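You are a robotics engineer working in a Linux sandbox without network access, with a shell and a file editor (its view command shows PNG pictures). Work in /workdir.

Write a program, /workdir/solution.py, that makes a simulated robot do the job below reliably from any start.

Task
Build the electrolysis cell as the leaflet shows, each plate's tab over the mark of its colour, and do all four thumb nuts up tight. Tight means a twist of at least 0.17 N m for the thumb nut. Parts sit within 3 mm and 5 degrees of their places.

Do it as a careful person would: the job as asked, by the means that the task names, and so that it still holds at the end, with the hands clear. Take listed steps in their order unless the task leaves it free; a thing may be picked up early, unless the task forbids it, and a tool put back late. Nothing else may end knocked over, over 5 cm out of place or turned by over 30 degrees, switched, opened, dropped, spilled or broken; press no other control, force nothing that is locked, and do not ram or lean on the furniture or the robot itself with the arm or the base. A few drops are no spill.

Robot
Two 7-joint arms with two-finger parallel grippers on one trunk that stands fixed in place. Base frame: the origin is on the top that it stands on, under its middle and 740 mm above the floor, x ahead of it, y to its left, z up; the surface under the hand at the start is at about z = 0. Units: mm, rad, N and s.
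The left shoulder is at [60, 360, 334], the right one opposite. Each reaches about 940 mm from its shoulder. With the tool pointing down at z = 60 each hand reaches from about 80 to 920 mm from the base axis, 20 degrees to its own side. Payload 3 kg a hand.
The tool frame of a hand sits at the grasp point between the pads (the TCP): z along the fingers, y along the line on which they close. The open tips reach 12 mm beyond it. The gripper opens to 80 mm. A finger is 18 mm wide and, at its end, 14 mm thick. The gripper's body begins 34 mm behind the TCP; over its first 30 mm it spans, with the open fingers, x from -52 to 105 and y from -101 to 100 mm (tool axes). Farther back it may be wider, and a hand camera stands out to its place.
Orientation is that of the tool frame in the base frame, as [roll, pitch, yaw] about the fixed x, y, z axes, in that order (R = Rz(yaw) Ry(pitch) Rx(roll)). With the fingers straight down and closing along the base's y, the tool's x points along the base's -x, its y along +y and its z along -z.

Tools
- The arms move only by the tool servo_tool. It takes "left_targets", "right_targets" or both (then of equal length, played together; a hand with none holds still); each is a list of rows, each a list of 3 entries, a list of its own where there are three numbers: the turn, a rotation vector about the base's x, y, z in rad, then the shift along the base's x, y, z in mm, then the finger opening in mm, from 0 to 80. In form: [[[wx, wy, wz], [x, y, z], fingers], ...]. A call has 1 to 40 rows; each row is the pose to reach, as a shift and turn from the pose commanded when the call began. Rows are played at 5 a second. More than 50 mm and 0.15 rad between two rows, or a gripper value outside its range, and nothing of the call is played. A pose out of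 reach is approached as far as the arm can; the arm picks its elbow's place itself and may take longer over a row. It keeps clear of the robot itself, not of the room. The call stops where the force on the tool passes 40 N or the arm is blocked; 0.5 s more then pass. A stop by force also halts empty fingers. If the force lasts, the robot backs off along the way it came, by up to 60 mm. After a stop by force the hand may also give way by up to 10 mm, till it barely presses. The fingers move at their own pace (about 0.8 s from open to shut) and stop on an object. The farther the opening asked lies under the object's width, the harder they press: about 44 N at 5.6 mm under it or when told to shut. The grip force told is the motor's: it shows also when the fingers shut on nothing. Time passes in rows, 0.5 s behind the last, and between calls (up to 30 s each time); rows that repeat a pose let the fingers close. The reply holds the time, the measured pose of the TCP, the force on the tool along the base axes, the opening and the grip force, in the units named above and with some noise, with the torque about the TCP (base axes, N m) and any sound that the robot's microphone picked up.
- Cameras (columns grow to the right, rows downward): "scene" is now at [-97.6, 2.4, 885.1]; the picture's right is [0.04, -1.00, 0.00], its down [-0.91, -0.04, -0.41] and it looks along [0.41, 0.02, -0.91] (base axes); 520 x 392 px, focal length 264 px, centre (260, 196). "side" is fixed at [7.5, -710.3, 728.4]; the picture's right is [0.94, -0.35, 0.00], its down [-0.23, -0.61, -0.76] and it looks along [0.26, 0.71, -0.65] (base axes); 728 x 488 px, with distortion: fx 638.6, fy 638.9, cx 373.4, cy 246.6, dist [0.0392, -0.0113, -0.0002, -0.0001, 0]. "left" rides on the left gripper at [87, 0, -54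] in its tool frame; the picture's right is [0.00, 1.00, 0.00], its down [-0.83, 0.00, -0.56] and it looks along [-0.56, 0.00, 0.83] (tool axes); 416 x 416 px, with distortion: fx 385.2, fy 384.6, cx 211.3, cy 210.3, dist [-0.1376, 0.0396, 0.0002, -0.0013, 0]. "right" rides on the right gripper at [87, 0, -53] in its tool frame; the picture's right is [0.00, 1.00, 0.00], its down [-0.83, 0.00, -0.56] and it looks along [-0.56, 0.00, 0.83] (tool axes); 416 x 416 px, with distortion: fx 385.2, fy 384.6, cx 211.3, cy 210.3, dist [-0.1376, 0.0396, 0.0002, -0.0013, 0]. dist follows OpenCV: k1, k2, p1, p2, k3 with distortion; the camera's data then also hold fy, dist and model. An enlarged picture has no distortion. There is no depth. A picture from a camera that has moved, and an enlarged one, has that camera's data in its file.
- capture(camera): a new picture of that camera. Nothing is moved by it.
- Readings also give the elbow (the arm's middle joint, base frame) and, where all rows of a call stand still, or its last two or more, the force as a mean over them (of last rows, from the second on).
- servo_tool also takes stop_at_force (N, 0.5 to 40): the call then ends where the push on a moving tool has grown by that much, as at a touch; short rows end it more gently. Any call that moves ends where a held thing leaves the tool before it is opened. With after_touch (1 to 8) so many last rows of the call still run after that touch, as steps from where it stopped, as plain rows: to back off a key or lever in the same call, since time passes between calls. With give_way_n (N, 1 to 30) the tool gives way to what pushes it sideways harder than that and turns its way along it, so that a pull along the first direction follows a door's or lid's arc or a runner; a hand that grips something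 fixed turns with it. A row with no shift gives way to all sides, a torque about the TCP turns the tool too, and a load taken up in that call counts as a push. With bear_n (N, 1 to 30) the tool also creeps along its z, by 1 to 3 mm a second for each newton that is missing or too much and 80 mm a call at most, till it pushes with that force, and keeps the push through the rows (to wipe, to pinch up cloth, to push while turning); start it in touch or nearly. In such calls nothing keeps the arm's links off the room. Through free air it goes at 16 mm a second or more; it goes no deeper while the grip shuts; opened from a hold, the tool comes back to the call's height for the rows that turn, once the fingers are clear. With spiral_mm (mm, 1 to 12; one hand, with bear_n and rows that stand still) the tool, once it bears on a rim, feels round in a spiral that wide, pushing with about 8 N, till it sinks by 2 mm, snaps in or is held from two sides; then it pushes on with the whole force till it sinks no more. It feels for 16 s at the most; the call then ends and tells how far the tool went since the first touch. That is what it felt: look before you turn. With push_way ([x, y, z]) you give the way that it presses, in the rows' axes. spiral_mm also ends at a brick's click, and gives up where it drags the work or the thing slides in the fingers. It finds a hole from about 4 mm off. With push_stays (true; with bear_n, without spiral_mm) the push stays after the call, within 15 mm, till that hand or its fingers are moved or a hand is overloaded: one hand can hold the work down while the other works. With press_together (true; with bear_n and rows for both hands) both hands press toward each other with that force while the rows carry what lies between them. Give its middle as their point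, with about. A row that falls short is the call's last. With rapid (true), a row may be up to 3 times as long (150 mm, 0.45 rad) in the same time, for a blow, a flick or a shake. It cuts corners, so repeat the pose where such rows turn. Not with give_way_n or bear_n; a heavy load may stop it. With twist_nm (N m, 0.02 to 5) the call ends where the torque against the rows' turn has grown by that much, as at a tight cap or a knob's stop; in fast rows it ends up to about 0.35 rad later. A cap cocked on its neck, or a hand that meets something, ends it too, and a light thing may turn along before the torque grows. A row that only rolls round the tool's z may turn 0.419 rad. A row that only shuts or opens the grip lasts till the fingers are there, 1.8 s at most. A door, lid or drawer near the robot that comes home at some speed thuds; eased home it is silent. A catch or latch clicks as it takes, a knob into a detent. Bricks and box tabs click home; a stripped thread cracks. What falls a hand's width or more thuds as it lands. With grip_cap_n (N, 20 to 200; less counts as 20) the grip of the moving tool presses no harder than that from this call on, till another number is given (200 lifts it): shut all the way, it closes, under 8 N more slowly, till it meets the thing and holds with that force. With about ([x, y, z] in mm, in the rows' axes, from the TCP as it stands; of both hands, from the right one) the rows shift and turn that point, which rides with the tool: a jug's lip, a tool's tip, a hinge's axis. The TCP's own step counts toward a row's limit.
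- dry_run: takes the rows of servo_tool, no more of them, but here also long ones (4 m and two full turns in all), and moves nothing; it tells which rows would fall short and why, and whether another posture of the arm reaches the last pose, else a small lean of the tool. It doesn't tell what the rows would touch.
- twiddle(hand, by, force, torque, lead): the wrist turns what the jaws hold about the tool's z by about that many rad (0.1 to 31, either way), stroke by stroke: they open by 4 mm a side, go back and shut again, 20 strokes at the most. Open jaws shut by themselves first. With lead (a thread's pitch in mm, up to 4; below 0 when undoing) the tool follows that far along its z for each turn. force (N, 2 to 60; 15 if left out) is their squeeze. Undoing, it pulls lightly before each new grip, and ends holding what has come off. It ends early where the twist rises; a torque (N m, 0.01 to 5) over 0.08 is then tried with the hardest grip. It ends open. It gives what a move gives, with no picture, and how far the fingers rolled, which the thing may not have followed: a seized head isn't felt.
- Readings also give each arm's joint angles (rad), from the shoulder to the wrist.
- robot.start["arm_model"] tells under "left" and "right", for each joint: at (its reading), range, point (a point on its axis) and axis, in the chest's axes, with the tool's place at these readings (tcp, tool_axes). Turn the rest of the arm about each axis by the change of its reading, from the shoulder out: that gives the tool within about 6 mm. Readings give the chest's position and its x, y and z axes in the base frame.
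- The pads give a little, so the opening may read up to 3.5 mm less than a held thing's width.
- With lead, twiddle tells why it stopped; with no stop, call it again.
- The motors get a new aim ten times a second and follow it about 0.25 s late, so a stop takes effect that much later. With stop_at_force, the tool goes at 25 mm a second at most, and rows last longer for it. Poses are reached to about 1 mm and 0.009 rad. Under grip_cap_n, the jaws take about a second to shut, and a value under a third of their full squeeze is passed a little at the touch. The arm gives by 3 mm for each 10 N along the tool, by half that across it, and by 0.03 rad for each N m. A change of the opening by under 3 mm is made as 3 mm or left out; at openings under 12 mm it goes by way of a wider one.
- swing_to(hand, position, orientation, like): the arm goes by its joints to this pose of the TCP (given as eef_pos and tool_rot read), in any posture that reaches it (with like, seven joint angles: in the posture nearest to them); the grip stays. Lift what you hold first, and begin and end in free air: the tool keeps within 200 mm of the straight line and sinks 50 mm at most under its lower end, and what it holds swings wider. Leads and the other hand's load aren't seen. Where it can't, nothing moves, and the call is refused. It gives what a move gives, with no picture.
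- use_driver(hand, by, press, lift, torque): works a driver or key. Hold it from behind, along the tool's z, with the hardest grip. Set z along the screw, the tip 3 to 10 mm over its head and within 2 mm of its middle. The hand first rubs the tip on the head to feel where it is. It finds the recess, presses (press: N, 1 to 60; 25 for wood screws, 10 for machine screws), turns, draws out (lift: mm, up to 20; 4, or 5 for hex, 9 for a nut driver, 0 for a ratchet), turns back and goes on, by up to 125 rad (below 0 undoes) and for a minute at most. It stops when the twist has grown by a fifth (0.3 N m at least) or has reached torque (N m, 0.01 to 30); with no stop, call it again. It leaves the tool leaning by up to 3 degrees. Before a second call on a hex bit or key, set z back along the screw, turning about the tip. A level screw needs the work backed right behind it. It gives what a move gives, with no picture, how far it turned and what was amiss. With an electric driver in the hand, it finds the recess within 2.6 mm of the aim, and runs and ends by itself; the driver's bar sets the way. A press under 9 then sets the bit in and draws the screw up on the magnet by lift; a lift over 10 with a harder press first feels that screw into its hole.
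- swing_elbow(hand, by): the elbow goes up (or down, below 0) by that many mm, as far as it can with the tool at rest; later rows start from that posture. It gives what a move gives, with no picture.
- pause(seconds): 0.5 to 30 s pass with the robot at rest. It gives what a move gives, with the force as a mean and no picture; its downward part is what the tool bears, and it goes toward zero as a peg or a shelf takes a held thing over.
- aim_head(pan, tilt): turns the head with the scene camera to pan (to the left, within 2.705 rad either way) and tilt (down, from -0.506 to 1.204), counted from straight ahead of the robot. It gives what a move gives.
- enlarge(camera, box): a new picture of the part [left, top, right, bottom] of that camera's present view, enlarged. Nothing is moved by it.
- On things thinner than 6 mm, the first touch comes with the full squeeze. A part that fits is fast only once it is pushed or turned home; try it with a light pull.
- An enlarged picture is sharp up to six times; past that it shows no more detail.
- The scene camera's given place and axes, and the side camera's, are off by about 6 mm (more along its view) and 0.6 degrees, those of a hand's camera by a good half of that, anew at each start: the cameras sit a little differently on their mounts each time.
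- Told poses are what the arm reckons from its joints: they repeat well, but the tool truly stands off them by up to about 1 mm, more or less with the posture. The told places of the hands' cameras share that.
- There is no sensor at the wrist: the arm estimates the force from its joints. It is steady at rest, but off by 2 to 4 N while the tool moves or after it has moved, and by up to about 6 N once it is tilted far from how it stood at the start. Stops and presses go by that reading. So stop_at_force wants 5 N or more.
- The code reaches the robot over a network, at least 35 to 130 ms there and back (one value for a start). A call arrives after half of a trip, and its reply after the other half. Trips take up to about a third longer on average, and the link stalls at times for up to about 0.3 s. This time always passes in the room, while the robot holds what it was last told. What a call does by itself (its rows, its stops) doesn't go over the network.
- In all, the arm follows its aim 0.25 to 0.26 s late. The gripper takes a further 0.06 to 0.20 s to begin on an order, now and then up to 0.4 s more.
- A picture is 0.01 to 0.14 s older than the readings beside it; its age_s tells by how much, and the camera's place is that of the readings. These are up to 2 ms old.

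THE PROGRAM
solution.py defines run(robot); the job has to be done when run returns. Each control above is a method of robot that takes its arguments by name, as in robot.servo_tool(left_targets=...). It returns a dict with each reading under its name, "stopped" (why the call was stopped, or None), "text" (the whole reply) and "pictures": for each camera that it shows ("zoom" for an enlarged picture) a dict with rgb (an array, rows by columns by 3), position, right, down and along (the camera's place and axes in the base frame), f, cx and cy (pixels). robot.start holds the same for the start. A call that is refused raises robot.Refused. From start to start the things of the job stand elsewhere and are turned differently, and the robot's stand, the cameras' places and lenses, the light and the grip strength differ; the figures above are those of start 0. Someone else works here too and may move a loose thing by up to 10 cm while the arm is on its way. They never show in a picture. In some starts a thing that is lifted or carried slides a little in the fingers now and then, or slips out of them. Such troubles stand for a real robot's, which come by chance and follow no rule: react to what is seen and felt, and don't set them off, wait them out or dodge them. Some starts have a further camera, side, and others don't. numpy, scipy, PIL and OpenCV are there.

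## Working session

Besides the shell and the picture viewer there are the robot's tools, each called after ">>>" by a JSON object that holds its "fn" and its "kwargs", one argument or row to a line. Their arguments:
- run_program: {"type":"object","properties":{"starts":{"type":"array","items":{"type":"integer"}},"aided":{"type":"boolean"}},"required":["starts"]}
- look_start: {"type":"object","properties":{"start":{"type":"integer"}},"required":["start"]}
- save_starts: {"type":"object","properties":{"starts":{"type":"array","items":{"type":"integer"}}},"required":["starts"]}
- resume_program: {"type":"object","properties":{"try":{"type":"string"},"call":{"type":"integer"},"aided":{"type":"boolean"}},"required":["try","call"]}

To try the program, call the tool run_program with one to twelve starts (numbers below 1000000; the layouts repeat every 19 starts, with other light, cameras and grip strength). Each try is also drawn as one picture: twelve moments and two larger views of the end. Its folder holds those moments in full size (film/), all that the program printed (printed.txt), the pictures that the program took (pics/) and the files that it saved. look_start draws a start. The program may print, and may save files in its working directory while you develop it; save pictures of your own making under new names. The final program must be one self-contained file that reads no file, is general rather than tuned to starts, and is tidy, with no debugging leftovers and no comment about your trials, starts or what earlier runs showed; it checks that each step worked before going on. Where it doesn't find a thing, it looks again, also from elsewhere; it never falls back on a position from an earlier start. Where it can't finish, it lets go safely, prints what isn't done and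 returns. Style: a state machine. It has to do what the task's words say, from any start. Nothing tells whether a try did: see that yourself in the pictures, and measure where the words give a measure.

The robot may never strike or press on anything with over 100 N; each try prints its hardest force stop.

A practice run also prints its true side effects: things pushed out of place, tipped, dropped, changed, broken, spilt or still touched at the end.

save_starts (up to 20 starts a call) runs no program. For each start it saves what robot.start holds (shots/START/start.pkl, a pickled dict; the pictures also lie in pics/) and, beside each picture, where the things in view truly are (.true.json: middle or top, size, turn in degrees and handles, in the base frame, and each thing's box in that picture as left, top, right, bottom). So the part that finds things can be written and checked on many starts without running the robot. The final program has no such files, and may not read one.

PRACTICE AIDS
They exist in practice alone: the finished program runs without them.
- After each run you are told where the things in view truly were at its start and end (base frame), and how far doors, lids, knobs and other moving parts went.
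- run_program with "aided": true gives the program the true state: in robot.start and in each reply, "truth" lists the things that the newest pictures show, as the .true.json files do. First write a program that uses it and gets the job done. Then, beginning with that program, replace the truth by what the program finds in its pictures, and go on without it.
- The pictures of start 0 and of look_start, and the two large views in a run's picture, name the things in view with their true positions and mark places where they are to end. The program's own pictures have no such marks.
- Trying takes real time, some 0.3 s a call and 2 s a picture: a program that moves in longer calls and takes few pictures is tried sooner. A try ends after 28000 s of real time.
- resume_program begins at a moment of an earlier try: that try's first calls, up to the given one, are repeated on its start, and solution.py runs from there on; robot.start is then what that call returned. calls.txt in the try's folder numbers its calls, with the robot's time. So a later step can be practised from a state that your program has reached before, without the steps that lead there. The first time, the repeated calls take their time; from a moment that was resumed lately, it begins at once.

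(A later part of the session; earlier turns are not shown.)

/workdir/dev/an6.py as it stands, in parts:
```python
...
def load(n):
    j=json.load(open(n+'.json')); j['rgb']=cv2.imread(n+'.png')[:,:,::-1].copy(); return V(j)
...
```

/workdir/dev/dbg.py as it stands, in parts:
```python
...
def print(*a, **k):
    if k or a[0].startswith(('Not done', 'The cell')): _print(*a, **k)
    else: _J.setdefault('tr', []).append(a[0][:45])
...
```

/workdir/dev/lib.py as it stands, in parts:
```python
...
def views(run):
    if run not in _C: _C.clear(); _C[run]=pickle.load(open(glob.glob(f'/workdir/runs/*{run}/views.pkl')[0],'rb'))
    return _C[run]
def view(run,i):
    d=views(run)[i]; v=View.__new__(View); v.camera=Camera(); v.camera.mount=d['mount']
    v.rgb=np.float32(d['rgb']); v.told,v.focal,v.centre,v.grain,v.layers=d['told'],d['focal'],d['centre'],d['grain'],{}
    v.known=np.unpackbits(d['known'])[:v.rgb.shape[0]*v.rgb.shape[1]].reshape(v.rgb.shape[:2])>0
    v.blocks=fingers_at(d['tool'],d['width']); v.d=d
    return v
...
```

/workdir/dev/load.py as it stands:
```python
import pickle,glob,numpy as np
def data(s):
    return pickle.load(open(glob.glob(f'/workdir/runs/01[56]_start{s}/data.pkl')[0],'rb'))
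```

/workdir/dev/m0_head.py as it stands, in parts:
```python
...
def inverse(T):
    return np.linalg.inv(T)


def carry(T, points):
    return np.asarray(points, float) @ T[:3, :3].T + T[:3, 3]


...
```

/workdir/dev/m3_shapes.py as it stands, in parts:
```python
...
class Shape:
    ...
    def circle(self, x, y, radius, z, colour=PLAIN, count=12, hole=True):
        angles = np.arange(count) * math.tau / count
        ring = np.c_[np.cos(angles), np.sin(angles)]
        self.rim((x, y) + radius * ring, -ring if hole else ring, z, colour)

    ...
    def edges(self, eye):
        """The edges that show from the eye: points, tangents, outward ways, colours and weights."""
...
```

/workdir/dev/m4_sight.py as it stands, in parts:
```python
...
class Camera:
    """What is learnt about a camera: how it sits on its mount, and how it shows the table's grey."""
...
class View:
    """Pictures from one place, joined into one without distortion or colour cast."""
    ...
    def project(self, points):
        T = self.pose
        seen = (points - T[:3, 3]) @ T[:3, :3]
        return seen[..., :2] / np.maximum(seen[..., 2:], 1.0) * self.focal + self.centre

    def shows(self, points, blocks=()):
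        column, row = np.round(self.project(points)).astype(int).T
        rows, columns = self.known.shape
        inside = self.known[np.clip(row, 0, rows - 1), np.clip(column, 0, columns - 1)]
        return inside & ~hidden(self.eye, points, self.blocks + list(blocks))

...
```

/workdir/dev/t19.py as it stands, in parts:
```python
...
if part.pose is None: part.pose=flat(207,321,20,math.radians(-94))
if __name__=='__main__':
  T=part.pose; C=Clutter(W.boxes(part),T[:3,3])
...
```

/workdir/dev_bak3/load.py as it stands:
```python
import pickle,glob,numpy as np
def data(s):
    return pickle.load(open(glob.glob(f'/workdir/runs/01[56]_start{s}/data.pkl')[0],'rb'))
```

View /workdir/v/a.png

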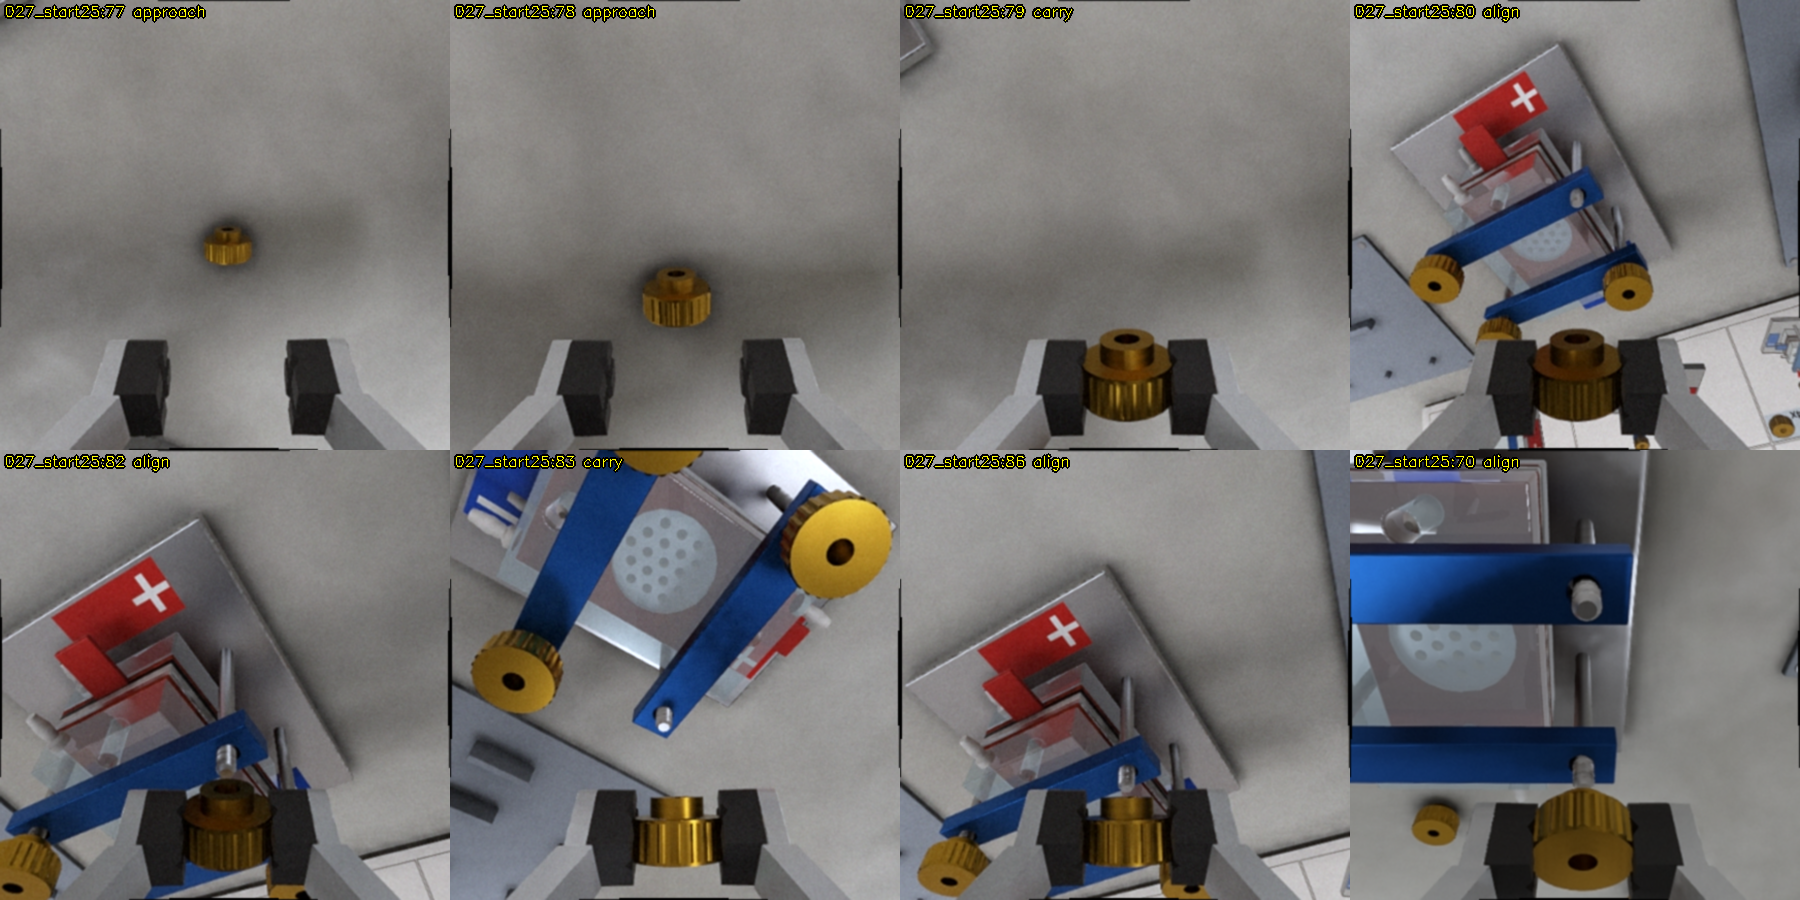

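```bash
cd /workdir/dev; cat m3_shapes.py
```

```text
# ---------------------------------------------------------------- what the things look like

PLAIN, RED, YELLOW, BLUE, DARK, TINT = range(6)


@dataclass
class Box:
    pose: np.ndarray
    half: np.ndarray

    def at(self, T):
        return Box(T @ self.pose, self.half)

    def grown(self, margin):
        return Box(self.pose, self.half + margin)

    def corners(self):
        return carry(self.pose, np.array(list(itertools.product((-1, 1), repeat=3))) * self.half)

    def wires(self):
        """Points along the twelve edges."""
        lines = []
        for axis, a, b in itertools.product(range(3), (-1, 1), (-1, 1)):
            steps = np.linspace(-1, 1, 2 + int(self.half[axis] / 1.5))
            lines.append(np.roll(np.c_[steps, a + 0 * steps, b + 0 * steps], axis, 1))
        return carry(self.pose, np.concatenate(lines) * self.half)


def box(x, y, z):
    """The box over these three ranges."""
    ranges = np.array([x, y, z], float)
    return Box(pose(ranges.mean(1)), abs(ranges[:, 1] - ranges[:, 0]) / 2)


def crossings(starts, ways, solid):
    """Where lines enter and leave a box, in units of their ways."""
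    starts = (starts - solid.pose[:3, 3]) @ solid.pose[:3, :3]
    ways = ways @ solid.pose[:3, :3] + 1e-9
    a, b = (-solid.half - starts) / ways, (solid.half - starts) / ways
    return np.minimum(a, b).max(-1), np.maximum(a, b).min(-1)


def hidden(eye, points, boxes):
    """Which points lie behind one of the boxes."""
    behind = np.zeros(len(points), bool)
    for solid in boxes:
        enter, leave = crossings(eye, points - eye, solid)
        behind |= (enter < leave) & (enter < 1) & (leave > 0)
    return behind


@dataclass
class Hold:
    """A portion of a part that the fingers can close on along its y."""
    solid: Box
    bite: float                 # how far the fingertips reach past its top
    offsets: tuple = (0,)       # the places along its x
    cost: float = 0.0


ALONG_THE_SIDES = (0, -8, 8, -17, 17, -27, 27)


class Shape:
    """A thing's edges, colours, bulk and holds in its own frame."""

    def __init__(self, name, turns=2, squeeze=30, fixture=False):
        self.name, self.turns, self.squeeze, self.fixture = name, turns, squeeze, fixture
        self.holds = []
        self.boxes, self.covers = [], []    # its bulk, and what of it hides its own edges
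        self.rims = np.zeros((0, 7))    # x, y, lowest z, highest z, outward x, outward y, colour
        self.posts = np.zeros((0, 8))   # a point on a cylinder's axis, the axis, radius, colour
        self.spots = np.zeros((0, 4))   # a point and its colour; a negative one is absent there

    def rim(self, xy, outward, z, colour):
        count = len(xy)
        rows = np.c_[xy, np.tile(z, (count, 1)), np.broadcast_to(outward, (count, 2)), np.full(count, colour)]
        self.rims = np.r_[self.rims, rows]

    def spot(self, xs, ys, z, colour):
        self.spots = np.r_[self.spots, [(x, y, z, colour) for x in xs for y in ys]]

    def slab(self, x, y, z, colour=PLAIN, spacing=4.5, solid=True):
        corners = np.array([(x[0], y[0]), (x[1], y[0]), (x[1], y[1]), (x[0], y[1])], float)
        for a, b in zip(corners, np.roll(corners, -1, 0)):
            length = np.linalg.norm(b - a)
            along = (b - a) / length
            steps = np.linspace(2, length - 2, max(1, round(length / spacing)))
            self.rim(a + steps[:, None] * along, (along[1], -along[0]), z, colour)
        if solid:
            self.boxes.append(box(x, y, z))

    def circle(self, x, y, radius, z, colour=PLAIN, count=12, hole=True):
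        angles = np.arange(count) * math.tau / count
        ring = np.c_[np.cos(angles), np.sin(angles)]
        self.rim((x, y) + radius * ring, -ring if hole else ring, z, colour)

    def ring_of_spots(self, radius, z, colour, count=8):
        for angle in np.arange(count) * math.tau / count:
            self.spot([radius * math.cos(angle)], [radius * math.sin(angle)], z, colour)

    def post(self, a, b, radius, count, colour=PLAIN):
        axis = np.subtract(b, a) / math.dist(a, b)
        self.posts = np.r_[self.posts, [(*p, *axis, radius, colour) for p in np.linspace(a, b, count)]]

    def with_parts(self, things, outlined):
        """This shape with things that lie level on it; only those of the outlined shapes add their edges."""
        whole = copy.deepcopy(self)
        for part, seat in ((thing.shape, thing.pose) for thing in things):
            whole.covers += [solid.grown(-0.5) for solid in part.bulk(seat)]
            if part in outlined:
                R, shift, rims, posts = seat[:3, :3], seat[:3, 3], part.rims, part.posts
                whole.rims = np.r_[whole.rims, np.c_[rims[:, :2] @ R[:2, :2].T + shift[:2], rims[:, 2:4] + shift[2],
                                                     rims[:, 4:6] @ R[:2, :2].T, rims[:, 6]]]
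                whole.posts = np.r_[whole.posts, np.c_[carry(seat, posts[:, :3]), posts[:, 3:6] @ R.T, posts[:, 6:]]]
        return whole

    def without_colours(self):
        plain = copy.copy(self)
        plain.spots = np.zeros((0, 4))
        return plain

    def squashed(self, shares):
        """This shape as it looks when it is shorter by these shares along its x and y."""
        small = copy.deepcopy(self)
        for points in (small.rims, small.spots):
            points[:, :2] *= 1 - shares
        return small

    @property
    def half(self):
        """The half sizes of its main body."""
        return abs(self.boxes[0].corners()).max(0)

    def bulk(self, T):
        return [solid.at(T) for solid in self.boxes]

    def edges(self, eye):
        """The edges that show from the eye: points, tangents, outward ways, colours and weights."""
        rims, posts = self.rims, self.posts
        near, far = (rims[:, 3], rims[:, 2]) if eye[2] > 0 else (rims[:, 2], rims[:, 3])
        sight = eye - np.c_[rims[:, :2], near]
        facing = (sight[:, :2] * rims[:, 4:6]).sum(1)
        crease = facing * abs(near - far) > 0.007 * (sight ** 2).sum(1)
        outward = np.c_[rims[:, 4:6], 0 * near]
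        tangent = np.cross((0, 0, 1), outward)
        side = np.cross(posts[:, 3:6], eye - posts[:, :3])
        side /= np.linalg.norm(side, axis=1, keepdims=True)
        groups = [(np.c_[rims[:, :2], np.where(facing > 0, far, near)], tangent, outward, rims[:, 6], 1 + 0 * near),
                  (np.c_[rims[:, :2], near][crease], tangent[crease], outward[crease],
                   np.full(crease.sum(), PLAIN), np.full(crease.sum(), 0.4))]
        groups += [(posts[:, :3] + s * posts[:, 6:7] * side, posts[:, 3:6], s * side, posts[:, 7], np.ones(len(posts)))
                   for s in (-1, 1)]
        columns = [np.concatenate(column) for column in zip(*groups)]
        shown = ~hidden(eye, columns[0], self.covers)
        return [column[shown] for column in columns]


PIN_X, ROD_X, ROD_Y = 37.0, 26.0, 40.0
PLATE_TOP, STACK_FOOT, PIN_TOP, ROD_TOP, NUT_SEAT = 12.0, 30.0, 60.0, 80.0, 79.5
RODS = [(ROD_X, ROD_Y), (-ROD_X, -ROD_Y), (ROD_X, -ROD_Y), (-ROD_X, ROD_Y)]
SLOTS = [(-95, -65), (0, -75), (95, -75), (-95, 75), (0, 75)]


def sheet_shape(name, thickness, colour=PLAIN, tab=None):
    shape, z = Shape(name, 1 if tab else 2, squeeze=20), (-thickness / 2, thickness / 2)
    shape.slab((-46, 46), (-28, 28), z, colour)
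    shape.holds.append(Hold(shape.boxes[0], 10, ALONG_THE_SIDES))
    for x in (-PIN_X, PIN_X):
        shape.circle(x, 0, 3.6, (z[1], z[1]), count=8)
    if colour != PLAIN:
        shape.spot((-40, -27, 27, 40), (-22, -10, 10, 22), z[1], colour)
        shape.spot((-13, 0, 13), (-23.5, 23.5), z[1], colour)
    if tab:
        shape.slab((46, 70), (-8, 8), z, tab, spacing=3)
        shape.spot((50, 54, 58, 62, 66), (-4, 0, 4), z[1], tab)
        shape.spot((38, 50, 58, 66, 77), (-15, 15), z[1], -tab)
        shape.spot((-20, 0, 20, 40, 77), (0,), z[1], -tab)
        shape.ring_of_spots(12, z[1], -YELLOW)
    return shape


def gasket_shape():
    shape = sheet_shape("gasket", 3, RED)
    shape.circle(0, 0, 19, (-1.5, 1.5), RED, count=28)
    shape.ring_of_spots(12, 1.5, -RED)
    shape.spot((-54, 54), (-20, 0, 20), 1.5, -RED)
    shape.spot((-30, 0, 30), (-35, 35), 1.5, -RED)
    wall = box((-9, 9), (17, 46), (-1.5, 1.5))      # between its window and its end
    shape.holds += [Hold(wall.at(flat(0, 0, 0, s * math.pi / 2)), 6.5, cost=1.5) for s in (-1, 1)]
    return shape


def membrane_shape():
    shape = sheet_shape("membrane frame", 4)
    shape.circle(0, 0, 19, (1.2, 1.2), YELLOW, count=28, hole=False)
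    for radius, colour in ((7, YELLOW), (15, YELLOW), (24, -YELLOW)):
        shape.ring_of_spots(radius, 2, colour)
    return shape


def block_shape():
    shape = Shape("top block")
    shape.slab((-46, 46), (-28, 28), (-9, 9))
    shape.holds.append(Hold(shape.boxes[0], 16, ALONG_THE_SIDES))
    for s in (-1, 1):
        shape.circle(s * PIN_X, 0, 3.6, (9, 9), count=8)
        shape.post((s * 52, s * 17, 0), (s * 59, s * 17, 0), 3.0, 4)
        shape.boxes.append(box((s * 46, s * 61), (s * 13, s * 21), (-4, 4)))
    shape.spot((-40, -20, 0, 20, 40), (-21, 0, 21), 9, TINT)
    shape.spot((-40, -20, 0, 20, 40), (-37, 37), 0, -TINT)
    shape.spot((-55, 55), (-17, 0, 17), 0, -TINT)
    return shape


def bar_shape():
    shape = Shape("clamp bar")
    shape.slab((-50, 50), (-8, 8), (-4, 4), BLUE, spacing=3.5)
    faces = box((-50, 50), (-4, 4), (-8, 8)).at(pose(turn=(math.pi / 2, 0, 0)))
    shape.holds += [Hold(shape.boxes[0], 7, ALONG_THE_SIDES), Hold(faces, 5, cost=1.0)]
    for x in (-ROD_Y, ROD_Y):
        shape.circle(x, 0, 3.6, (4, 4), count=8)
    shape.spot((-46, -32, -20, -7, 7, 20, 32, 46), (-4.5, 4.5), 4, BLUE)
    shape.spot((-42, -21, 0, 21, 42), (-17, 17), 0, -BLUE)
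    shape.spot((-59, 59), (-3, 3), 0, -BLUE)
    return shape


def nut_shape():
    """A knurled wheel on a collar."""
    shape = Shape("thumb nut", turns=0)
    shape.circle(0, 0, 11.9, (-2.5, 7.5), YELLOW, count=32, hole=False)
    shape.circle(0, 0, 6.5, (-7.5, -7.5), YELLOW, count=12, hole=False)
    shape.circle(0, 0, 3.2, (7.5, 7.5), count=12)
    shape.post((0, 0, -1), (0, 0, 6), 12.1, 3, YELLOW)
    shape.post((0, 0, -6), (0, 0, -4), 6.5, 2, YELLOW)
    shape.ring_of_spots(7.5, 5, YELLOW)
    shape.ring_of_spots(19, 2, -YELLOW)
    for yaw in np.arange(4) * math.pi / 4:
        shape.boxes += [box((-r, r), (-0.41 * r, 0.41 * r), z).at(flat(0, 0, 0, yaw))
                        for r, z in ((11, (-2.5, 7.5)), (6, (-7.5, -2.5)))]
    shape.covers = [solid.grown(-0.4) for solid in shape.boxes[::2]]
    across = box((-5, 5), (-12, 12), (-2.5, 7.5))
    shape.holds = [Hold(across.at(flat(0, 0, 0, n * math.pi / 12)), 12.5) for n in range(12)]
    return shape


def cell_shape():
    shape = Shape("cell base", turns=1, fixture=True)
    shape.slab((-79.3, 79.3), (-59.3, 59.3), (0, PLATE_TOP), spacing=12)
    for x, colour in (((53.15, 76.85), BLUE), ((-76.85, -53.15), RED)):
        shape.slab(x, (-12.85, 36.85), (12.2, 12.2), colour, spacing=2.5, solid=False)
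        shape.spot(np.linspace(*x, 5)[1:-1], (-8, 0, 8, 16), 12.2, colour)
        shape.spot(np.linspace(*x, 5)[1:-1], (-21, 45), 12.2, -colour)
    shape.covers = [box((-46, 46), (-28, 28), (PLATE_TOP, STACK_FOOT))]
    shape.boxes += shape.covers
    for s in (-1, 1):
        shape.boxes.append(box((s * 46, s * 61), (s * 13, s * 21), (17, 25)))
        shape.boxes.append(box((s * PIN_X - 2.5, s * PIN_X + 2.5), (-2.5, 2.5), (STACK_FOOT, PIN_TOP)))
    for x, y in RODS:
        shape.post((x, y, 20), (x, y, 68), 2.9, 8)
        shape.post((x, y, 73.5), (x, y, 78.5), 2.9, 4)
        shape.circle(x, y, 2.4, (ROD_TOP, ROD_TOP), count=10, hole=False)
        shape.boxes.append(box((x - 2.7, x + 2.7), (y - 2.7, y + 2.7), (PLATE_TOP, ROD_TOP)))
    return shape


def tray_shape(name, half_x, half_y):
    shape = Shape(name, turns=1, fixture=True)
    shape.slab((-half_x, half_x), (-half_y, half_y), (0, 4), spacing=8)
    for inset, colour in ((8, TINT), (-10, -TINT)):
        x, y = half_x - inset, half_y - inset
        shape.spot(np.linspace(-x, x, 7), (-y, y), 4, colour)
        shape.spot((-x, x), np.linspace(-y, y, 7), 4, colour)
    return shape


def sheet_tray_shape():
    shape = tray_shape("sheet tray", 135, 135)
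    for (x, y), side in itertools.product(SLOTS, (-27.5, 27.5)):
        shape.slab((x - 20, x + 20), (y + side - 3, y + side + 3), (4, 18), spacing=8)
    return shape


def bar_tray_shape():
    shape = tray_shape("bar tray", 80, 110)
    for x in (-52, -8):
        shape.slab((x - 3, x + 3), (-60, 60), (4, 14), spacing=8)
    shape.boxes += [box((53.5, 58.5), (y - 2.5, y + 2.5), (4, 16)) for y in (-75, -25, 25, 75)]
    return shape


def leaflet_shape():
    """The leaning board: its frame lies on the middle of its foot, with x toward the wall."""
    shape = Shape("leaflet", turns=1, fixture=True)
    side, slope = LEAFLET_WIDTH / 2, math.atan2(LEAFLET_HEIGHT, LEAFLET_DEPTH)
    shape.post((0, 5 - side, 2), (0, side - 5, 2), 0, 30)
    for y in (-side, side):
        shape.post((4, y, 7), (LEAFLET_DEPTH - 4, y, LEAFLET_HEIGHT - 3), 0, 20)
    board = box((0, math.hypot(LEAFLET_DEPTH, LEAFLET_HEIGHT)), (-side, side), (-2, 2))
    shape.boxes = [board.at(pose(turn=(0, -slope, 0)))]
    return shape


GASKET, MEMBRANE, BLOCK, BAR, NUT = gasket_shape(), membrane_shape(), block_shape(), bar_shape(), nut_shape()
ANODE, CATHODE = sheet_shape("anode plate", 3, DARK, RED), sheet_shape("cathode plate", 3, tab=BLUE)
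CELL, SHEET_TRAY, BAR_TRAY, LEAFLET = cell_shape(), sheet_tray_shape(), bar_tray_shape(), leaflet_shape()
```

```bash
cd /workdir/dev; cat m4_sight.py
```

```text
# ---------------------------------------------------------------- seeing

WAYS = 8
UNKNOWN = 0.4
FREE = (50, 50, 20, 0.6, 0.6, 0.6)
STANDING = (50, 50, 4, 0.004, 0.004, 0.6)
LEVEL = (50, 50, 0.1, 0.001, 0.001, 0.6)


def ramp(value, low, high):
    return np.clip((value - low) / (high - low), 0, 1)


def colours(rgb):
    """How well each pixel fits each colour, in the order PLAIN, RED, YELLOW, BLUE, DARK, TINT."""
    light = np.log(np.maximum(rgb, 0) + 10)
    a, b = light[..., 0] - light[..., 1], light[..., 1] - light[..., 2]
    return np.stack([0 * a, ramp(a - 0.4 * np.maximum(b, 0), 0.2, 0.5), ramp(b - abs(a), 0.06, 0.26),
                     ramp(-a - b, 0.4, 0.8), ramp(-light.max(-1), -4.4, -3.95), ramp(-a - b, -0.01, 0.11)], -1)


class Camera:
    """What is learnt about a camera: how it sits on its mount, and how it shows the table's grey."""

    def __init__(self):
        self.mount, self.grey = np.eye(4), None


def told_pose(picture):
    T = pose(picture["position"])
    T[:3, :3] = Rotation.from_matrix(np.array([picture[axis] for axis in ("right", "down", "along")]).T).as_matrix()
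    return T


class View:
    """Pictures from one place, joined into one without distortion or colour cast."""

    def __init__(self, camera, pictures, blocks=(), focal=None, told=None):
        first = pictures[0]
        self.camera, self.blocks, self.focal = camera, list(blocks), focal or first["f"]
        self.told = told_pose(first) if told is None else told
        spans = [(np.array([(0, 0), p["rgb"].shape[1::-1]]) - (p["cx"], p["cy"])) * self.focal / p["f"] for p in pictures]
        margin = 10 if "dist" in first else 0
        self.centre = margin - np.min(spans, (0, 1)) - 0.5
        size = tuple(int(n) for n in np.max(spans, (0, 1)) + self.centre + margin + 1)
        wanted = np.array([[self.focal, 0, self.centre[0]], [0, self.focal, self.centre[1]], [0, 0, 1]])
        total, weights = 0, 0
        for p in pictures:
            lens = np.array([[p["f"], 0, p["cx"] - 0.5], [0, p.get("fy", p["f"]), p["cy"] - 0.5], [0, 0, 1]])
            u, v = cv2.initUndistortRectifyMap(lens, np.array(p.get("dist", np.zeros(5)), float), None, wanted,
                                               size, cv2.CV_32FC1)
            rows, columns = p["rgb"].shape[:2]
            weight = np.clip(np.minimum.reduce([u, v, columns - 1 - u, rows - 1 - v]), 0, 40)[..., None]
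            total += weight * cv2.remap(p["rgb"].astype(np.float32), u, v, cv2.INTER_CUBIC, None, cv2.BORDER_REPLICATE)
            weights += weight
        self.known = np.pad(weights[1:-1, 1:-1, 0] > 1.5, 1)
        rgb = cv2.GaussianBlur(total / np.maximum(weights, 1e-3), (0, 0), 0.6)
        if camera.grey is None:
            pixels = rgb[::3, ::3][self.known[::3, ::3]]
            camera.grey = np.median(pixels[pixels.sum(1) > np.percentile(pixels.sum(1), 40)], 0)
        self.rgb = rgb * np.float32(160 / camera.grey)
        self.grain = 0.8 + float(np.median(np.linalg.norm(self.rgb[2::3, ::3] - self.rgb[:-2:3, ::3], axis=2)))
        self.layers = {}

    @property
    def pose(self):
        return self.told @ self.camera.mount

    @property
    def eye(self):
        return self.pose[:3, 3]

    def without(self, blocks):
        """The same view, blind where these boxes are."""
        view = copy.copy(self)
        view.blocks, view.layers = self.blocks + list(blocks), {}
        return view

    def project(self, points):
        T = self.pose
        seen = (points - T[:3, 3]) @ T[:3, :3]
        return seen[..., :2] / np.maximum(seen[..., 2:], 1.0) * self.focal + self.centre

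    def shows(self, points, blocks=()):
        column, row = np.round(self.project(points)).astype(int).T
        rows, columns = self.known.shape
        inside = self.known[np.clip(row, 0, rows - 1), np.clip(column, 0, columns - 1)]
        return inside & ~hidden(self.eye, points, self.blocks + list(blocks))

    def maps(self, shrink):
        """The picture, shrunk, as layers: edges by their way, then colours, then their absence."""
        if shrink not in self.layers:
            rows, columns = np.array(self.known.shape) // shrink
            small, known = (cv2.resize(np.float32(image[:rows * shrink, :columns * shrink]), (columns, rows),
                                       interpolation=cv2.INTER_AREA) for image in (self.rgb, self.known))
            light = np.log(np.maximum(small, 0) + 25)
            dx, dy = cv2.Sobel(light, -1, 1, 0, scale=0.125), cv2.Sobel(light, -1, 0, 1, scale=0.125)
            straight, slanted = (cv2.GaussianBlur(t.sum(2), (0, 0), 0.7) for t in (dx * dx - dy * dy, 2 * dx * dy))
            layers = []
            for angle in np.arange(WAYS) * math.tau / WAYS:
                edge = np.sqrt(np.maximum(0, straight * math.cos(angle) + slanted * math.sin(angle) -
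                                          0.5 * np.hypot(straight, slanted)))
                layers.append(edge / (edge + 0.015))
            tints = list(np.moveaxis(colours(small), -1, 0))
            layers = np.array(layers + tints + [1 - tint for tint in tints], np.float32)
            pixels = (np.stack(np.meshgrid(range(columns), range(rows)), -1) + 0.5) * shrink - 0.5
            far = carry(self.pose, 2000 * np.dstack([(pixels - self.centre) / self.focal, np.ones((rows, columns))]))
            blind = (known < 1) | hidden(self.eye, far.reshape(-1, 3), self.blocks).reshape(rows, columns)
            blind[[0, -1]] = blind[:, [0, -1]] = True
            layers[:, cv2.dilate(np.uint8(blind), None) > 0] = UNKNOWN
            self.layers[shrink] = layers
        return self.layers[shrink]


def grid(centre, reach, step):
    """Points on a level grid around the centre."""
    reach = np.broadcast_to(reach, 2)
    x, y = np.meshgrid(*(np.arange(-(r // step), r // step + 1) * step for r in reach))
    return np.c_[x.ravel(), y.ravel(), np.zeros(x.size)] + centre


def scan(shape, view, turned, places, cell=2.5):
    """How well the shape, turned like this, fits the view at each of the places."""
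    middle = places.mean(0)
    shrink = max(1, round(cell * view.focal / np.linalg.norm(middle - view.eye)))
    layers = view.maps(shrink)
    R, camera = turned[:3, :3], view.pose
    points, tangents, _, _, weights = shape.edges((view.eye - middle) @ R)
    picked = np.flatnonzero(weights == 1)
    picked = picked[::max(1, len(picked) // 40)]
    points, tangents = points[picked] @ R.T, tangents[picked] @ R.T
    along = view.project(middle + points + tangents) - view.project(middle + points)
    layer = np.round(np.arctan2(along[:, 0], -along[:, 1]) * WAYS / math.pi).astype(int) % WAYS
    colour = shape.spots[:, 3].astype(int)
    layer = np.r_[layer, WAYS + np.where(colour > 0, colour, TINT + 1 - colour)]
    shares = np.r_[np.full(len(points), 1 / len(points)), np.full(len(colour), 1 / max(1, len(colour)))]
    offsets = np.float32(np.r_[points, shape.spots[:, :3] @ R.T] @ camera[:3, :3])
    origins = np.float32((places - camera[:3, 3]) @ camera[:3, :3])
    scale = np.float32(view.focal / shrink) / np.maximum(origins[:, None, 2] + offsets[:, 2], 1)
    column, row = (np.clip((origins[:, None, k] + offsets[:, k]) * scale + float(view.centre[k] + 0.5) / shrink,
                           0, layers.shape[2 - k] - 1).astype(np.int32) for k in (0, 1))
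    return layers[layer, row, column] @ np.float32(shares / shares.sum())


def match(shape, T, view, reach, blocks=()):
    """Finds the shape's edges within reach pixels: points, their normals, offsets, weights, qualities."""
    points, tangents, outward, colour, weights = shape.edges(carry(inverse(T), view.eye))
    shown = view.shows(carry(T, points), blocks)
    if not shown.any():
        return np.zeros((0, 3)), np.zeros((0, 2)), np.zeros(0), np.zeros(0), np.zeros(0)
    points, tangents, outward, colour, weights = (a[shown] for a in (points, tangents, outward, colour, weights))
    at = view.project(carry(T, points))
    along = view.project(carry(T, points + tangents)) - at
    length = np.linalg.norm(along, axis=1, keepdims=True) + 1e-9
    normal = along[:, ::-1] * (1, -1) / length
    normal *= np.where(((view.project(carry(T, points + outward)) - at) * normal).sum(1) < 0, -1, 1)[:, None]
    steps = np.arange(-2 * math.ceil(reach) - 5, 2 * math.ceil(reach) + 6) / 2
    profile = 0
    for k in (-1, -0.5, 0, 0.5, 1):
        line = at + k * along * np.clip(1.0, 1.2 / length, 3 / length)
        samples = np.float32(line[:, None] + steps[:, None] * normal[:, None])
        profile += cv2.remap(view.rgb, samples[..., 0], samples[..., 1], cv2.INTER_LINEAR) / 5
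    step = np.linalg.norm(profile[:, 2:] - profile[:, :-2], axis=2)
    before, here, after = step[:, 3:-5], step[:, 4:-4], step[:, 5:-3]
    tint = np.take_along_axis(colours(profile), colour.astype(int)[:, None, None], 2)[..., 0]
    gate = np.where(colour[:, None] == PLAIN, 1, 0.3 + 0.7 * ramp(tint[:, :-10] - tint[:, 10:], 0, 0.5))
    quality = ((here >= before) & (here > after)) * gate * here ** 2 / (here ** 2 + view.grain ** 2)
    steps = steps[5:-5]
    best = (quality * here ** 0.3 * np.exp(-0.7 * (steps / reach) ** 2)).argmax(1)
    before, here, after, quality = (a[np.arange(len(best)), best] for a in (before, here, after, quality))
    offset = steps[best] + np.clip(0.25 * (before - after) / np.minimum(before - 2 * here + after, -1e-6), -0.5, 0.5)
    return points, normal, offset, weights, quality


def twist_between(A, B):
    step = inverse(A) @ B
    return np.r_[step[:3, 3], turn_of(step)]


def fit(shape, start, views, slack=FREE, reach=6.0, blocks=(), calibrate=False):
    """The pose near start that lays the shape's edges on those in the views, and how well it does.

    slack: how far it may stray from start, along and about its own axes. With calibrate, the
    camera's place on its mount is fitted too.
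    """
    T, camera = start.copy(), views[0].camera
    stiffness = 1 / np.r_[slack, (4, 4, 4, 0.015, 0.015, 0.015)] ** 2
    count = 12 if calibrate else 6
    for share in (1, 0.8, 0.55, 0.35, 0.2, 0.1, 0, 0):
        rows, misses, trusts, spreads = [], [], [], []
        for view in views:
            pixels = max(1.5, share * reach * view.focal / np.linalg.norm(view.eye - T[:3, 3]))
            points, normal, offset, weights, quality = match(shape, T, view, pixels, blocks)
            relative = inverse(view.pose) @ T
            seen = carry(relative, points)
            pull = np.c_[normal, -(normal * seen[:, :2]).sum(1) / seen[:, 2]] * view.focal / seen[:, 2:]
            own = pull @ relative[:3, :3]
            rows.append(np.c_[own, np.cross(points, own), -pull, -np.cross(seen, pull)][:, :count])
            misses.append(offset)
            trusts.append(weights * quality)
            spreads.append(np.full(len(offset), 0.35 * pixels))
        rows, misses, trusts, spreads = (np.concatenate(a) for a in (rows, misses, trusts, spreads))
        strayed = np.r_[twist_between(start, T), twist_between(np.eye(4), camera.mount)]
        change = np.zeros(count)
        for _ in range(4):
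            weighted = rows.T * trusts / (spreads ** 2 + (misses - rows @ change) ** 2) / 3
            change = np.linalg.solve(weighted @ rows + np.diag(stiffness[:count]),
                                     weighted @ misses - (stiffness * strayed)[:count])
        T = T @ pose(change[:3], change[3:6])
        if calibrate:
            camera.mount = camera.mount @ pose(change[6:9], change[9:])
    return T, agreement(shape, T, views, blocks)


def agreement(shape, T, views, blocks=()):
    """From 0 to 1: how well the views bear out the shape's edges and colours at this pose."""
    edges, spots = np.array([0.0, 12.0]), np.array([1.0, 3.0])
    for view in views:
        _, _, offset, weights, quality = match(shape, T, view, 2.0, blocks)
        edges += (weights * quality / (1 + offset ** 4)).sum(), weights.sum()
        points = carry(T, shape.spots[:, :3])
        shown = view.shows(points, blocks)
        column, row = np.round(view.project(points[shown])).astype(int).T
        colour = shape.spots[shown, 3].astype(int)
        tint = colours(view.rgb[row, column])[np.arange(len(colour)), abs(colour)]
        spots += np.where(colour > 0, tint, 1 - tint).sum(), len(colour)
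    return edges[0] / edges[1] * (ramp(spots[0] / spots[1], 0.2, 0.8) if len(shape.spots) else 1)


def attitudes(shape):
    """The ways in which a thing may lie: flat first, then leaning."""
    if shape is NUT:
        turns = [(lean, 0, 0) for lean in (0.35, 0.84, math.pi / 2, math.pi)]
    elif shape is BAR:
        turns = [(0, 0.2, 0), (0, -0.2, 0), (0.6, 0, 0), (-0.6, 0, 0), (math.pi / 2, 0, 0)]
    elif shape.fixture:
        turns = []
    else:
        turns = [(0.42, 0, 0), (-0.42, 0, 0), (0, 0.3, 0), (0, -0.3, 0)]
    return [pose()] + [pose(turn=turn) for turn in turns]


def yaws_of(shape, around, spread, step):
    if not shape.turns:
        return np.array([around])
    count = int(min(spread, math.pi / shape.turns) / step)
    return around + np.arange(-count, count + 1) * step


def locate(shape, views, guess, reach, spread, heights=None):
    """The best pose within reach of the guess, turned from it by no more than spread, and its score."""
    places = np.concatenate([grid((*guess[:2, 3], z), reach, 3.0 if reach < 40 else 4.0)
                             for z in heights or [guess[2, 3]]])
    slack = STANDING if shape.fixture else FREE
    fits = []
    for lean in attitudes(shape):
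        yaws = yaws_of(shape, yaw_of(guess), spread, 0.03 if shape.fixture else 0.1)
        if shape is NUT and tilt_of(lean) > 0.1:
            yaws = np.arange(12) * math.tau / 12
        turns = [flat(0, 0, 0, yaw) @ lean for yaw in yaws]
        scores = np.array([sum(scan(shape, view, turned, places) for view in views) for turned in turns])
        turn, place = np.unravel_index(scores.argmax(), scores.shape)
        fits.append(fit(shape, moved(turns[turn], places[place]), views, slack))
    T, _ = max(fits, key=lambda found: found[1] - 0.02 * (1 - found[0][2, 2]) - 0.03 * tilt_of(found[0]))
    return fit(shape, T, views, slack, reach=2.0)


def search(shape, view, places, count, spread=math.pi):
    """Poses and scores of the likeliest things of this shape among the places, the best first."""
    yaws = yaws_of(shape, 0.0, spread, 0.2 if spread > 1 else 0.04)
    strips = np.array_split(places, 1 + len(places) // 2500)
    scores = np.array([np.concatenate([scan(shape, view, flat(0, 0, 0, yaw), strip, 3.5) for strip in strips])
                       for yaw in yaws])
    best, found = scores.max(0), []
    for _ in range(count):
        place = best.argmax()
        found.append(locate(shape, [view], flat(*places[place], yaws[scores[:, place].argmax()]), 12, min(0.3, spread / 4)))
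        best[np.linalg.norm(places - places[place], axis=1) < 22] = 0
    found.sort(key=lambda entry: -entry[1])
    return [entry for n, entry in enumerate(found) if all(apart(entry[0], T)[0] > 12 for T, _ in found[:n])]


def best_fit(shape, starts, views, slack, reach, blocks=()):
    """The best of the fits from several starting poses."""
    T, _ = max((fit(shape, start, views, slack, reach, blocks) for start in starts), key=lambda found: found[1])
    return fit(shape, T, views, slack, 1.0, blocks)
```

```bash
cd /workdir/dev; cat > mk_nuts.py <<'E'
from lib import *
import collections,os
out=[]
for f in sorted(glob.glob('/workdir/runs/0*/views.pkl')):
    run=f.split('/')[3]
    try: V=views(run)
    except Exception as e: print(run,e); continue
    for i,d in enumerate(V):
        if not d.get('truth') or 'mount' not in d: continue
        nuts=[t for t in d['truth'] if t['name']=='thumb nut']
        if not nuts: continue
        if d['state'] in ('calibrate','run_down','tighten'): continue
        try: v=view(run,i)
        except Exception: continue
        for t in nuts:
            c=np.array(t['centre']); dist=np.linalg.norm(c-v.eye); rel=carry(inverse(d['tool']),c)
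            held=np.linalg.norm(rel-(0,0,7))<12 and d['width']<25
            if dist>300 or (not held and not v.shows(c[None]+[(0,0,0),(12,0,0),(-12,0,0),(0,12,0),(0,-12,0)]).all()): continue
            if not held and c[2]>30: continue
            if not held and t['tilt']<3 and not (d['part'] and d['part'][0]=='thumb nut' and d['part'][1] is not None and math.dist(d['part'][1][:3,3],c)<15): continue
            out.append(dict(run=run,i=i,t=t,held=bool(held),dist=dist,d=dict(d,truth=None)))
print(len(out),collections.Counter((o['held'],int(round(o['t']['tilt']/10))*10) for o in out))
rng=np.random.default_rng(0)
keep=[o for o in out if o['t']['tilt']>8 or rng.random()<0.3]
print(len(keep)); pickle.dump(keep,open('nuts.pkl','wb')); print(keep[0]['t'])
for o in keep:
    if o['t']['tilt']>8 and not o['held']: print(o['run'],o['i'],round(o['dist']),o['t']['centre'],o['t']['tilt'],o['t']['yaw'],o['t']['size'],end=' | ')
E
python3 mk_nuts.py
```

```text
508 Counter({(True, 0): 245, (False, 0): 162, (False, 90): 32, (False, 50): 24, (True, 50): 22, (True, 60): 10, (True, 40): 4, (True, 90): 3, (True, 10): 2, (False, 20): 2, (True, 80): 1, (True, 20): 1})
209
{'name': 'thumb nut', 'centre': [422.0, -46.0, 8.0], 'size': [22.0, 22.0, 15.0], 'yaw': -172.0, 'tilt': 0, 'foot_top_z': [0.0, 15.0]}
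025_start15 46 249 [508.0, -200.0, 10.0] 48 -7.0 [22.0, 22.0, 15.0] | 025_start15 48 249 [508.0, -200.0, 10.0] 48 -7.0 [22.0, 22.0, 15.0] | 025_start15 52 259 [508.0, -200.0, 10.0] 48 -7.0 [22.0, 22.0, 15.0] | 025_start15 54 275 [508.0, -200.0, 10.0] 48 -7.0 [22.0, 22.0, 15.0] | 025_start15 73 197 [508.0, -200.0, 10.0] 48 -7.0 [22.0, 22.0, 15.0] | 025_start15 74 138 [508.0, -200.0, 10.0] 48 -7.0 [22.0, 22.0, 15.0] | 025_start15 75 240 [508.0, -200.0, 10.0] 48 -7.0 [22.0, 22.0, 15.0] | 025_start15 76 224 [508.0, -200.0, 10.0] 48 -7.0 [22.0, 22.0, 15.0] | 025_start15 77 198 [508.0, -200.0, 10.0] 48 -7.0 [22.0, 22.0, 15.0] | 025_start15 78 143 [508.0, -200.0, 10.0] 48 -7.0 [22.0, 22.0, 15.0] | 027_start21 95 206 [454.0, -278.0, 15.0] 90 29.0 [22.0, 22.0, 15.0] | 027_start21 96 154 [454.0, -278.0, 15.0] 90 29.0 [22.0, 22.0, 15.0] | 027_start21 97 115 [454.0, -278.0, 15.0] 90 29.0 [22.0, 22.0, 15.0] | 027_start21 98 227 [454.0, -278.0, 15.0] 90 29.0 [22.0, 22.0, 15.0] | 027_start21 99 193 [454.0, -278.0, 15.0] 90 29.0 [22.0, 22.0, 15.0] | 027_start21 100 233 [454.0, -278.0, 15.0] 90 29.0 [22.0, 22.0, 15.0] | 027_start21 101 211 [454.0, -278.0, 15.0] 90 29.0 [22.0, 22.0, 15.0] | 027_start21 102 202 [454.0, -278.0, 15.0] 90 29.0 [22.0, 22.0, 15.0] | 027_start21 103 198 [454.0, -278.0, 15.0] 90 29.0 [22.0, 22.0, 15.0] | 027_start21 104 207 [454.0, -278.0, 15.0] 90 29.0 [22.0, 22.0, 15.0] | 027_start21 105 180 [454.0, -278.0, 15.0] 90 29.0 [22.0, 22.0, 15.0] | 027_start21 106 227 [454.0, -278.0, 15.0] 90 29.0 [22.0, 22.0, 15.0] | 027_start21 107 178 [454.0, -278.0, 15.0] 90 29.0 [22.0, 22.0, 15.0] | 027_start21 108 209 [454.0, -278.0, 15.0] 90 29.0 [22.0, 22.0, 15.0] | 027_start21 109 206 [454.0, -278.0, 15.0] 90 29.0 [22.0, 22.0, 15.0] | 027_start21 110 143 [454.0, -278.0, 15.0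] 90 29.0 [22.0, 22.0, 15.0] | 027_start21 111 227 [454.0, -278.0, 15.0] 90 29.0 [22.0, 22.0, 15.0] | 027_start21 112 197 [454.0, -278.0, 15.0] 90 29.0 [22.0, 22.0, 15.0] | 027_start21 113 136 [454.0, -278.0, 15.0] 90 29.0 [22.0, 22.0, 15.0] | 027_start21 114 228 [454.0, -278.0, 15.0] 90 29.0 [22.0, 22.0, 15.0] | 027_start21 115 180 [454.0, -278.0, 15.0] 90 29.0 [22.0, 22.0, 15.0] | 027_start21 116 169 [454.0, -278.0, 15.0] 90 29.0 [22.0, 22.0, 15.0] | 027_start21 117 199 [454.0, -278.0, 15.0] 90 29.0 [22.0, 22.0, 15.0] | 027_start21 118 140 [454.0, -278.0, 15.0] 90 29.0 [22.0, 22.0, 15.0] | 027_start21 128 200 [360.0, -70.0, 11.0] 90 0.0 [22.0, 22.0, 15.0] | 027_start21 129 179 [360.0, -70.0, 11.0] 90 0.0 [22.0, 22.0, 15.0] | 027_start21 130 127 [360.0, -70.0, 11.0] 90 0.0 [22.0, 22.0, 15.0] | 027_start21 131 169 [360.0, -70.0, 11.0] 90 0.0 [22.0, 22.0, 15.0] | 027_start21 132 119 [360.0, -70.0, 11.0] 90 0.0 [22.0, 22.0, 15.0] | 027_start21 134 211 [366.0, -67.0, 10.0] 48 91.0 [22.0, 22.0, 15.0] | 027_start21 135 200 [366.0, -67.0, 10.0] 48 91.0 [22.0, 22.0, 15.0] | 027_start21 136 143 [366.0, -67.0, 10.0] 48 91.0 [22.0, 22.0, 15.0] | 027_start21 142 210 [399.0, -65.0, 10.0] 48 -37.0 [22.0, 22.0, 15.0] | 027_start21 143 197 [399.0, -65.0, 10.0] 48 -37.0 [22.0, 22.0, 15.0] | 027_start21 144 213 [399.0, -65.0, 10.0] 48 -37.0 [22.0, 22.0, 15.0] | 027_start21 145 148 [399.0, -65.0, 10.0] 48 -37.0 [22.0, 22.0, 15.0] | 027_start24 76 210 [358.0, -82.0, 9.0] 19 29.0 [22.0, 22.0, 15.0] | 027_start24 77 149 [358.0, -82.0, 9.0] 19 29.0 [22.0, 22.0, 15.0] | 027_start25 76 178 [149.0, -117.0, 11.0] 90 70.0 [22.0, 22.0, 15.0] | 027_start25 77 209 [149.0, -117.0, 11.0] 90 70.0 [22.0, 22.0, 15.0] | 027_start25 78 148 [149.0, -117.0, 11.0] 90 70.0 [22.0, 22.0, 15.0] | 027_start25 105 221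 [225.0, 78.0, 10.0] 48 -54.0 [22.0, 22.0, 15.0] | 027_start25 106 161 [225.0, 78.0, 10.0] 48 -54.0 [22.0, 22.0, 15.0] | 027_start25 107 219 [225.0, 78.0, 10.0] 48 -54.0 [22.0, 22.0, 15.0] | 027_start25 108 171 [225.0, 78.0, 10.0] 48 -54.0 [22.0, 22.0, 15.0] | 027_start25 109 235 [225.0, 78.0, 10.0] 48 -54.0 [22.0, 22.0, 15.0] | 027_start25 110 218 [225.0, 78.0, 10.0] 48 -54.0 [22.0, 22.0, 15.0] | 027_start25 111 149 [225.0, 78.0, 10.0] 48 -54.0 [22.0, 22.0, 15.0] | 
```

```bash
cd /workdir/dev; cat > nl.py <<'E'
from lib import *
N=pickle.load(open('nuts.pkl','rb'))
def nview(o):
    d=o['d']; v=View.__new__(View); v.camera=Camera(); v.camera.mount=d['mount']
    v.rgb=np.float32(d['rgb']); v.told,v.focal,v.centre,v.grain,v.layers=d['told'],d['focal'],d['centre'],d['grain'],{}
    v.known=np.unpackbits(d['known'])[:v.rgb.shape[0]*v.rgb.shape[1]].reshape(v.rgb.shape[:2])>0
    gap=d['width']/2; pad=gap+1.5 if o['held'] else gap-2
    v.blocks=[box((-12,12),(s*pad,s*(gap+32)),(-34,14)).at(d['tool']) for s in (-1,1)]; v.d=d
    return v
def patch(o,v,T=None,S=150):
    c=v.project(np.array(o['t']['centre'])); r=20*v.focal/o['dist']; k=S/(2*r)
    M=np.array([[k,0,S/2-k*c[0]],[0,k,S/2-k*c[1]]]); im=cv2.warpAffine(np.uint8(np.clip(v.rgb[:,:,::-1],0,255)),M,(S,S),flags=cv2.INTER_CUBIC)
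    if T is not None:
        p=NUT.edges(carry(inverse(T),v.eye))[0]
        for u in v.project(carry(T,p)): cv2.circle(im,tuple(int(x) for x in np.round((M@np.r_[u,1])*8)),7,(0,255,0),-1,cv2.LINE_AA,3)
    return im
def sheet(ims,labs,cols=12):
    S=ims[0].shape[0]; rows=-(-len(ims)//cols); big=np.zeros((rows*S,cols*S,3),np.uint8)
    for n,(im,l) in enumerate(zip(ims,labs)):
        im=im.copy(); cv2.putText(im,l,(2,12),0,0.42,(0,0,0),3); cv2.putText(im,l,(2,12),0,0.42,(0,255,255),1)
        big[n//cols*S:(n//cols+1)*S,n%cols*S:(n%cols+1)*S]=im
    cv2.imwrite('/workdir/v/a.png',big)
if __name__=='__main__':
    sel=[n for n,o in enumerate(N) if o['t']['tilt']>8]; sel=sel[::2]+[n for n,o in enumerate(N) if o['t']['tilt']<=8][::3]
    sheet([patch(N[n],nview(N[n])) for n in sel],['%d t%d %s'%(n,N[n]['t']['tilt'],'H'*N[n]['held']) for n in sel])
E
python3 nl.py
```

```text
(no output)
```

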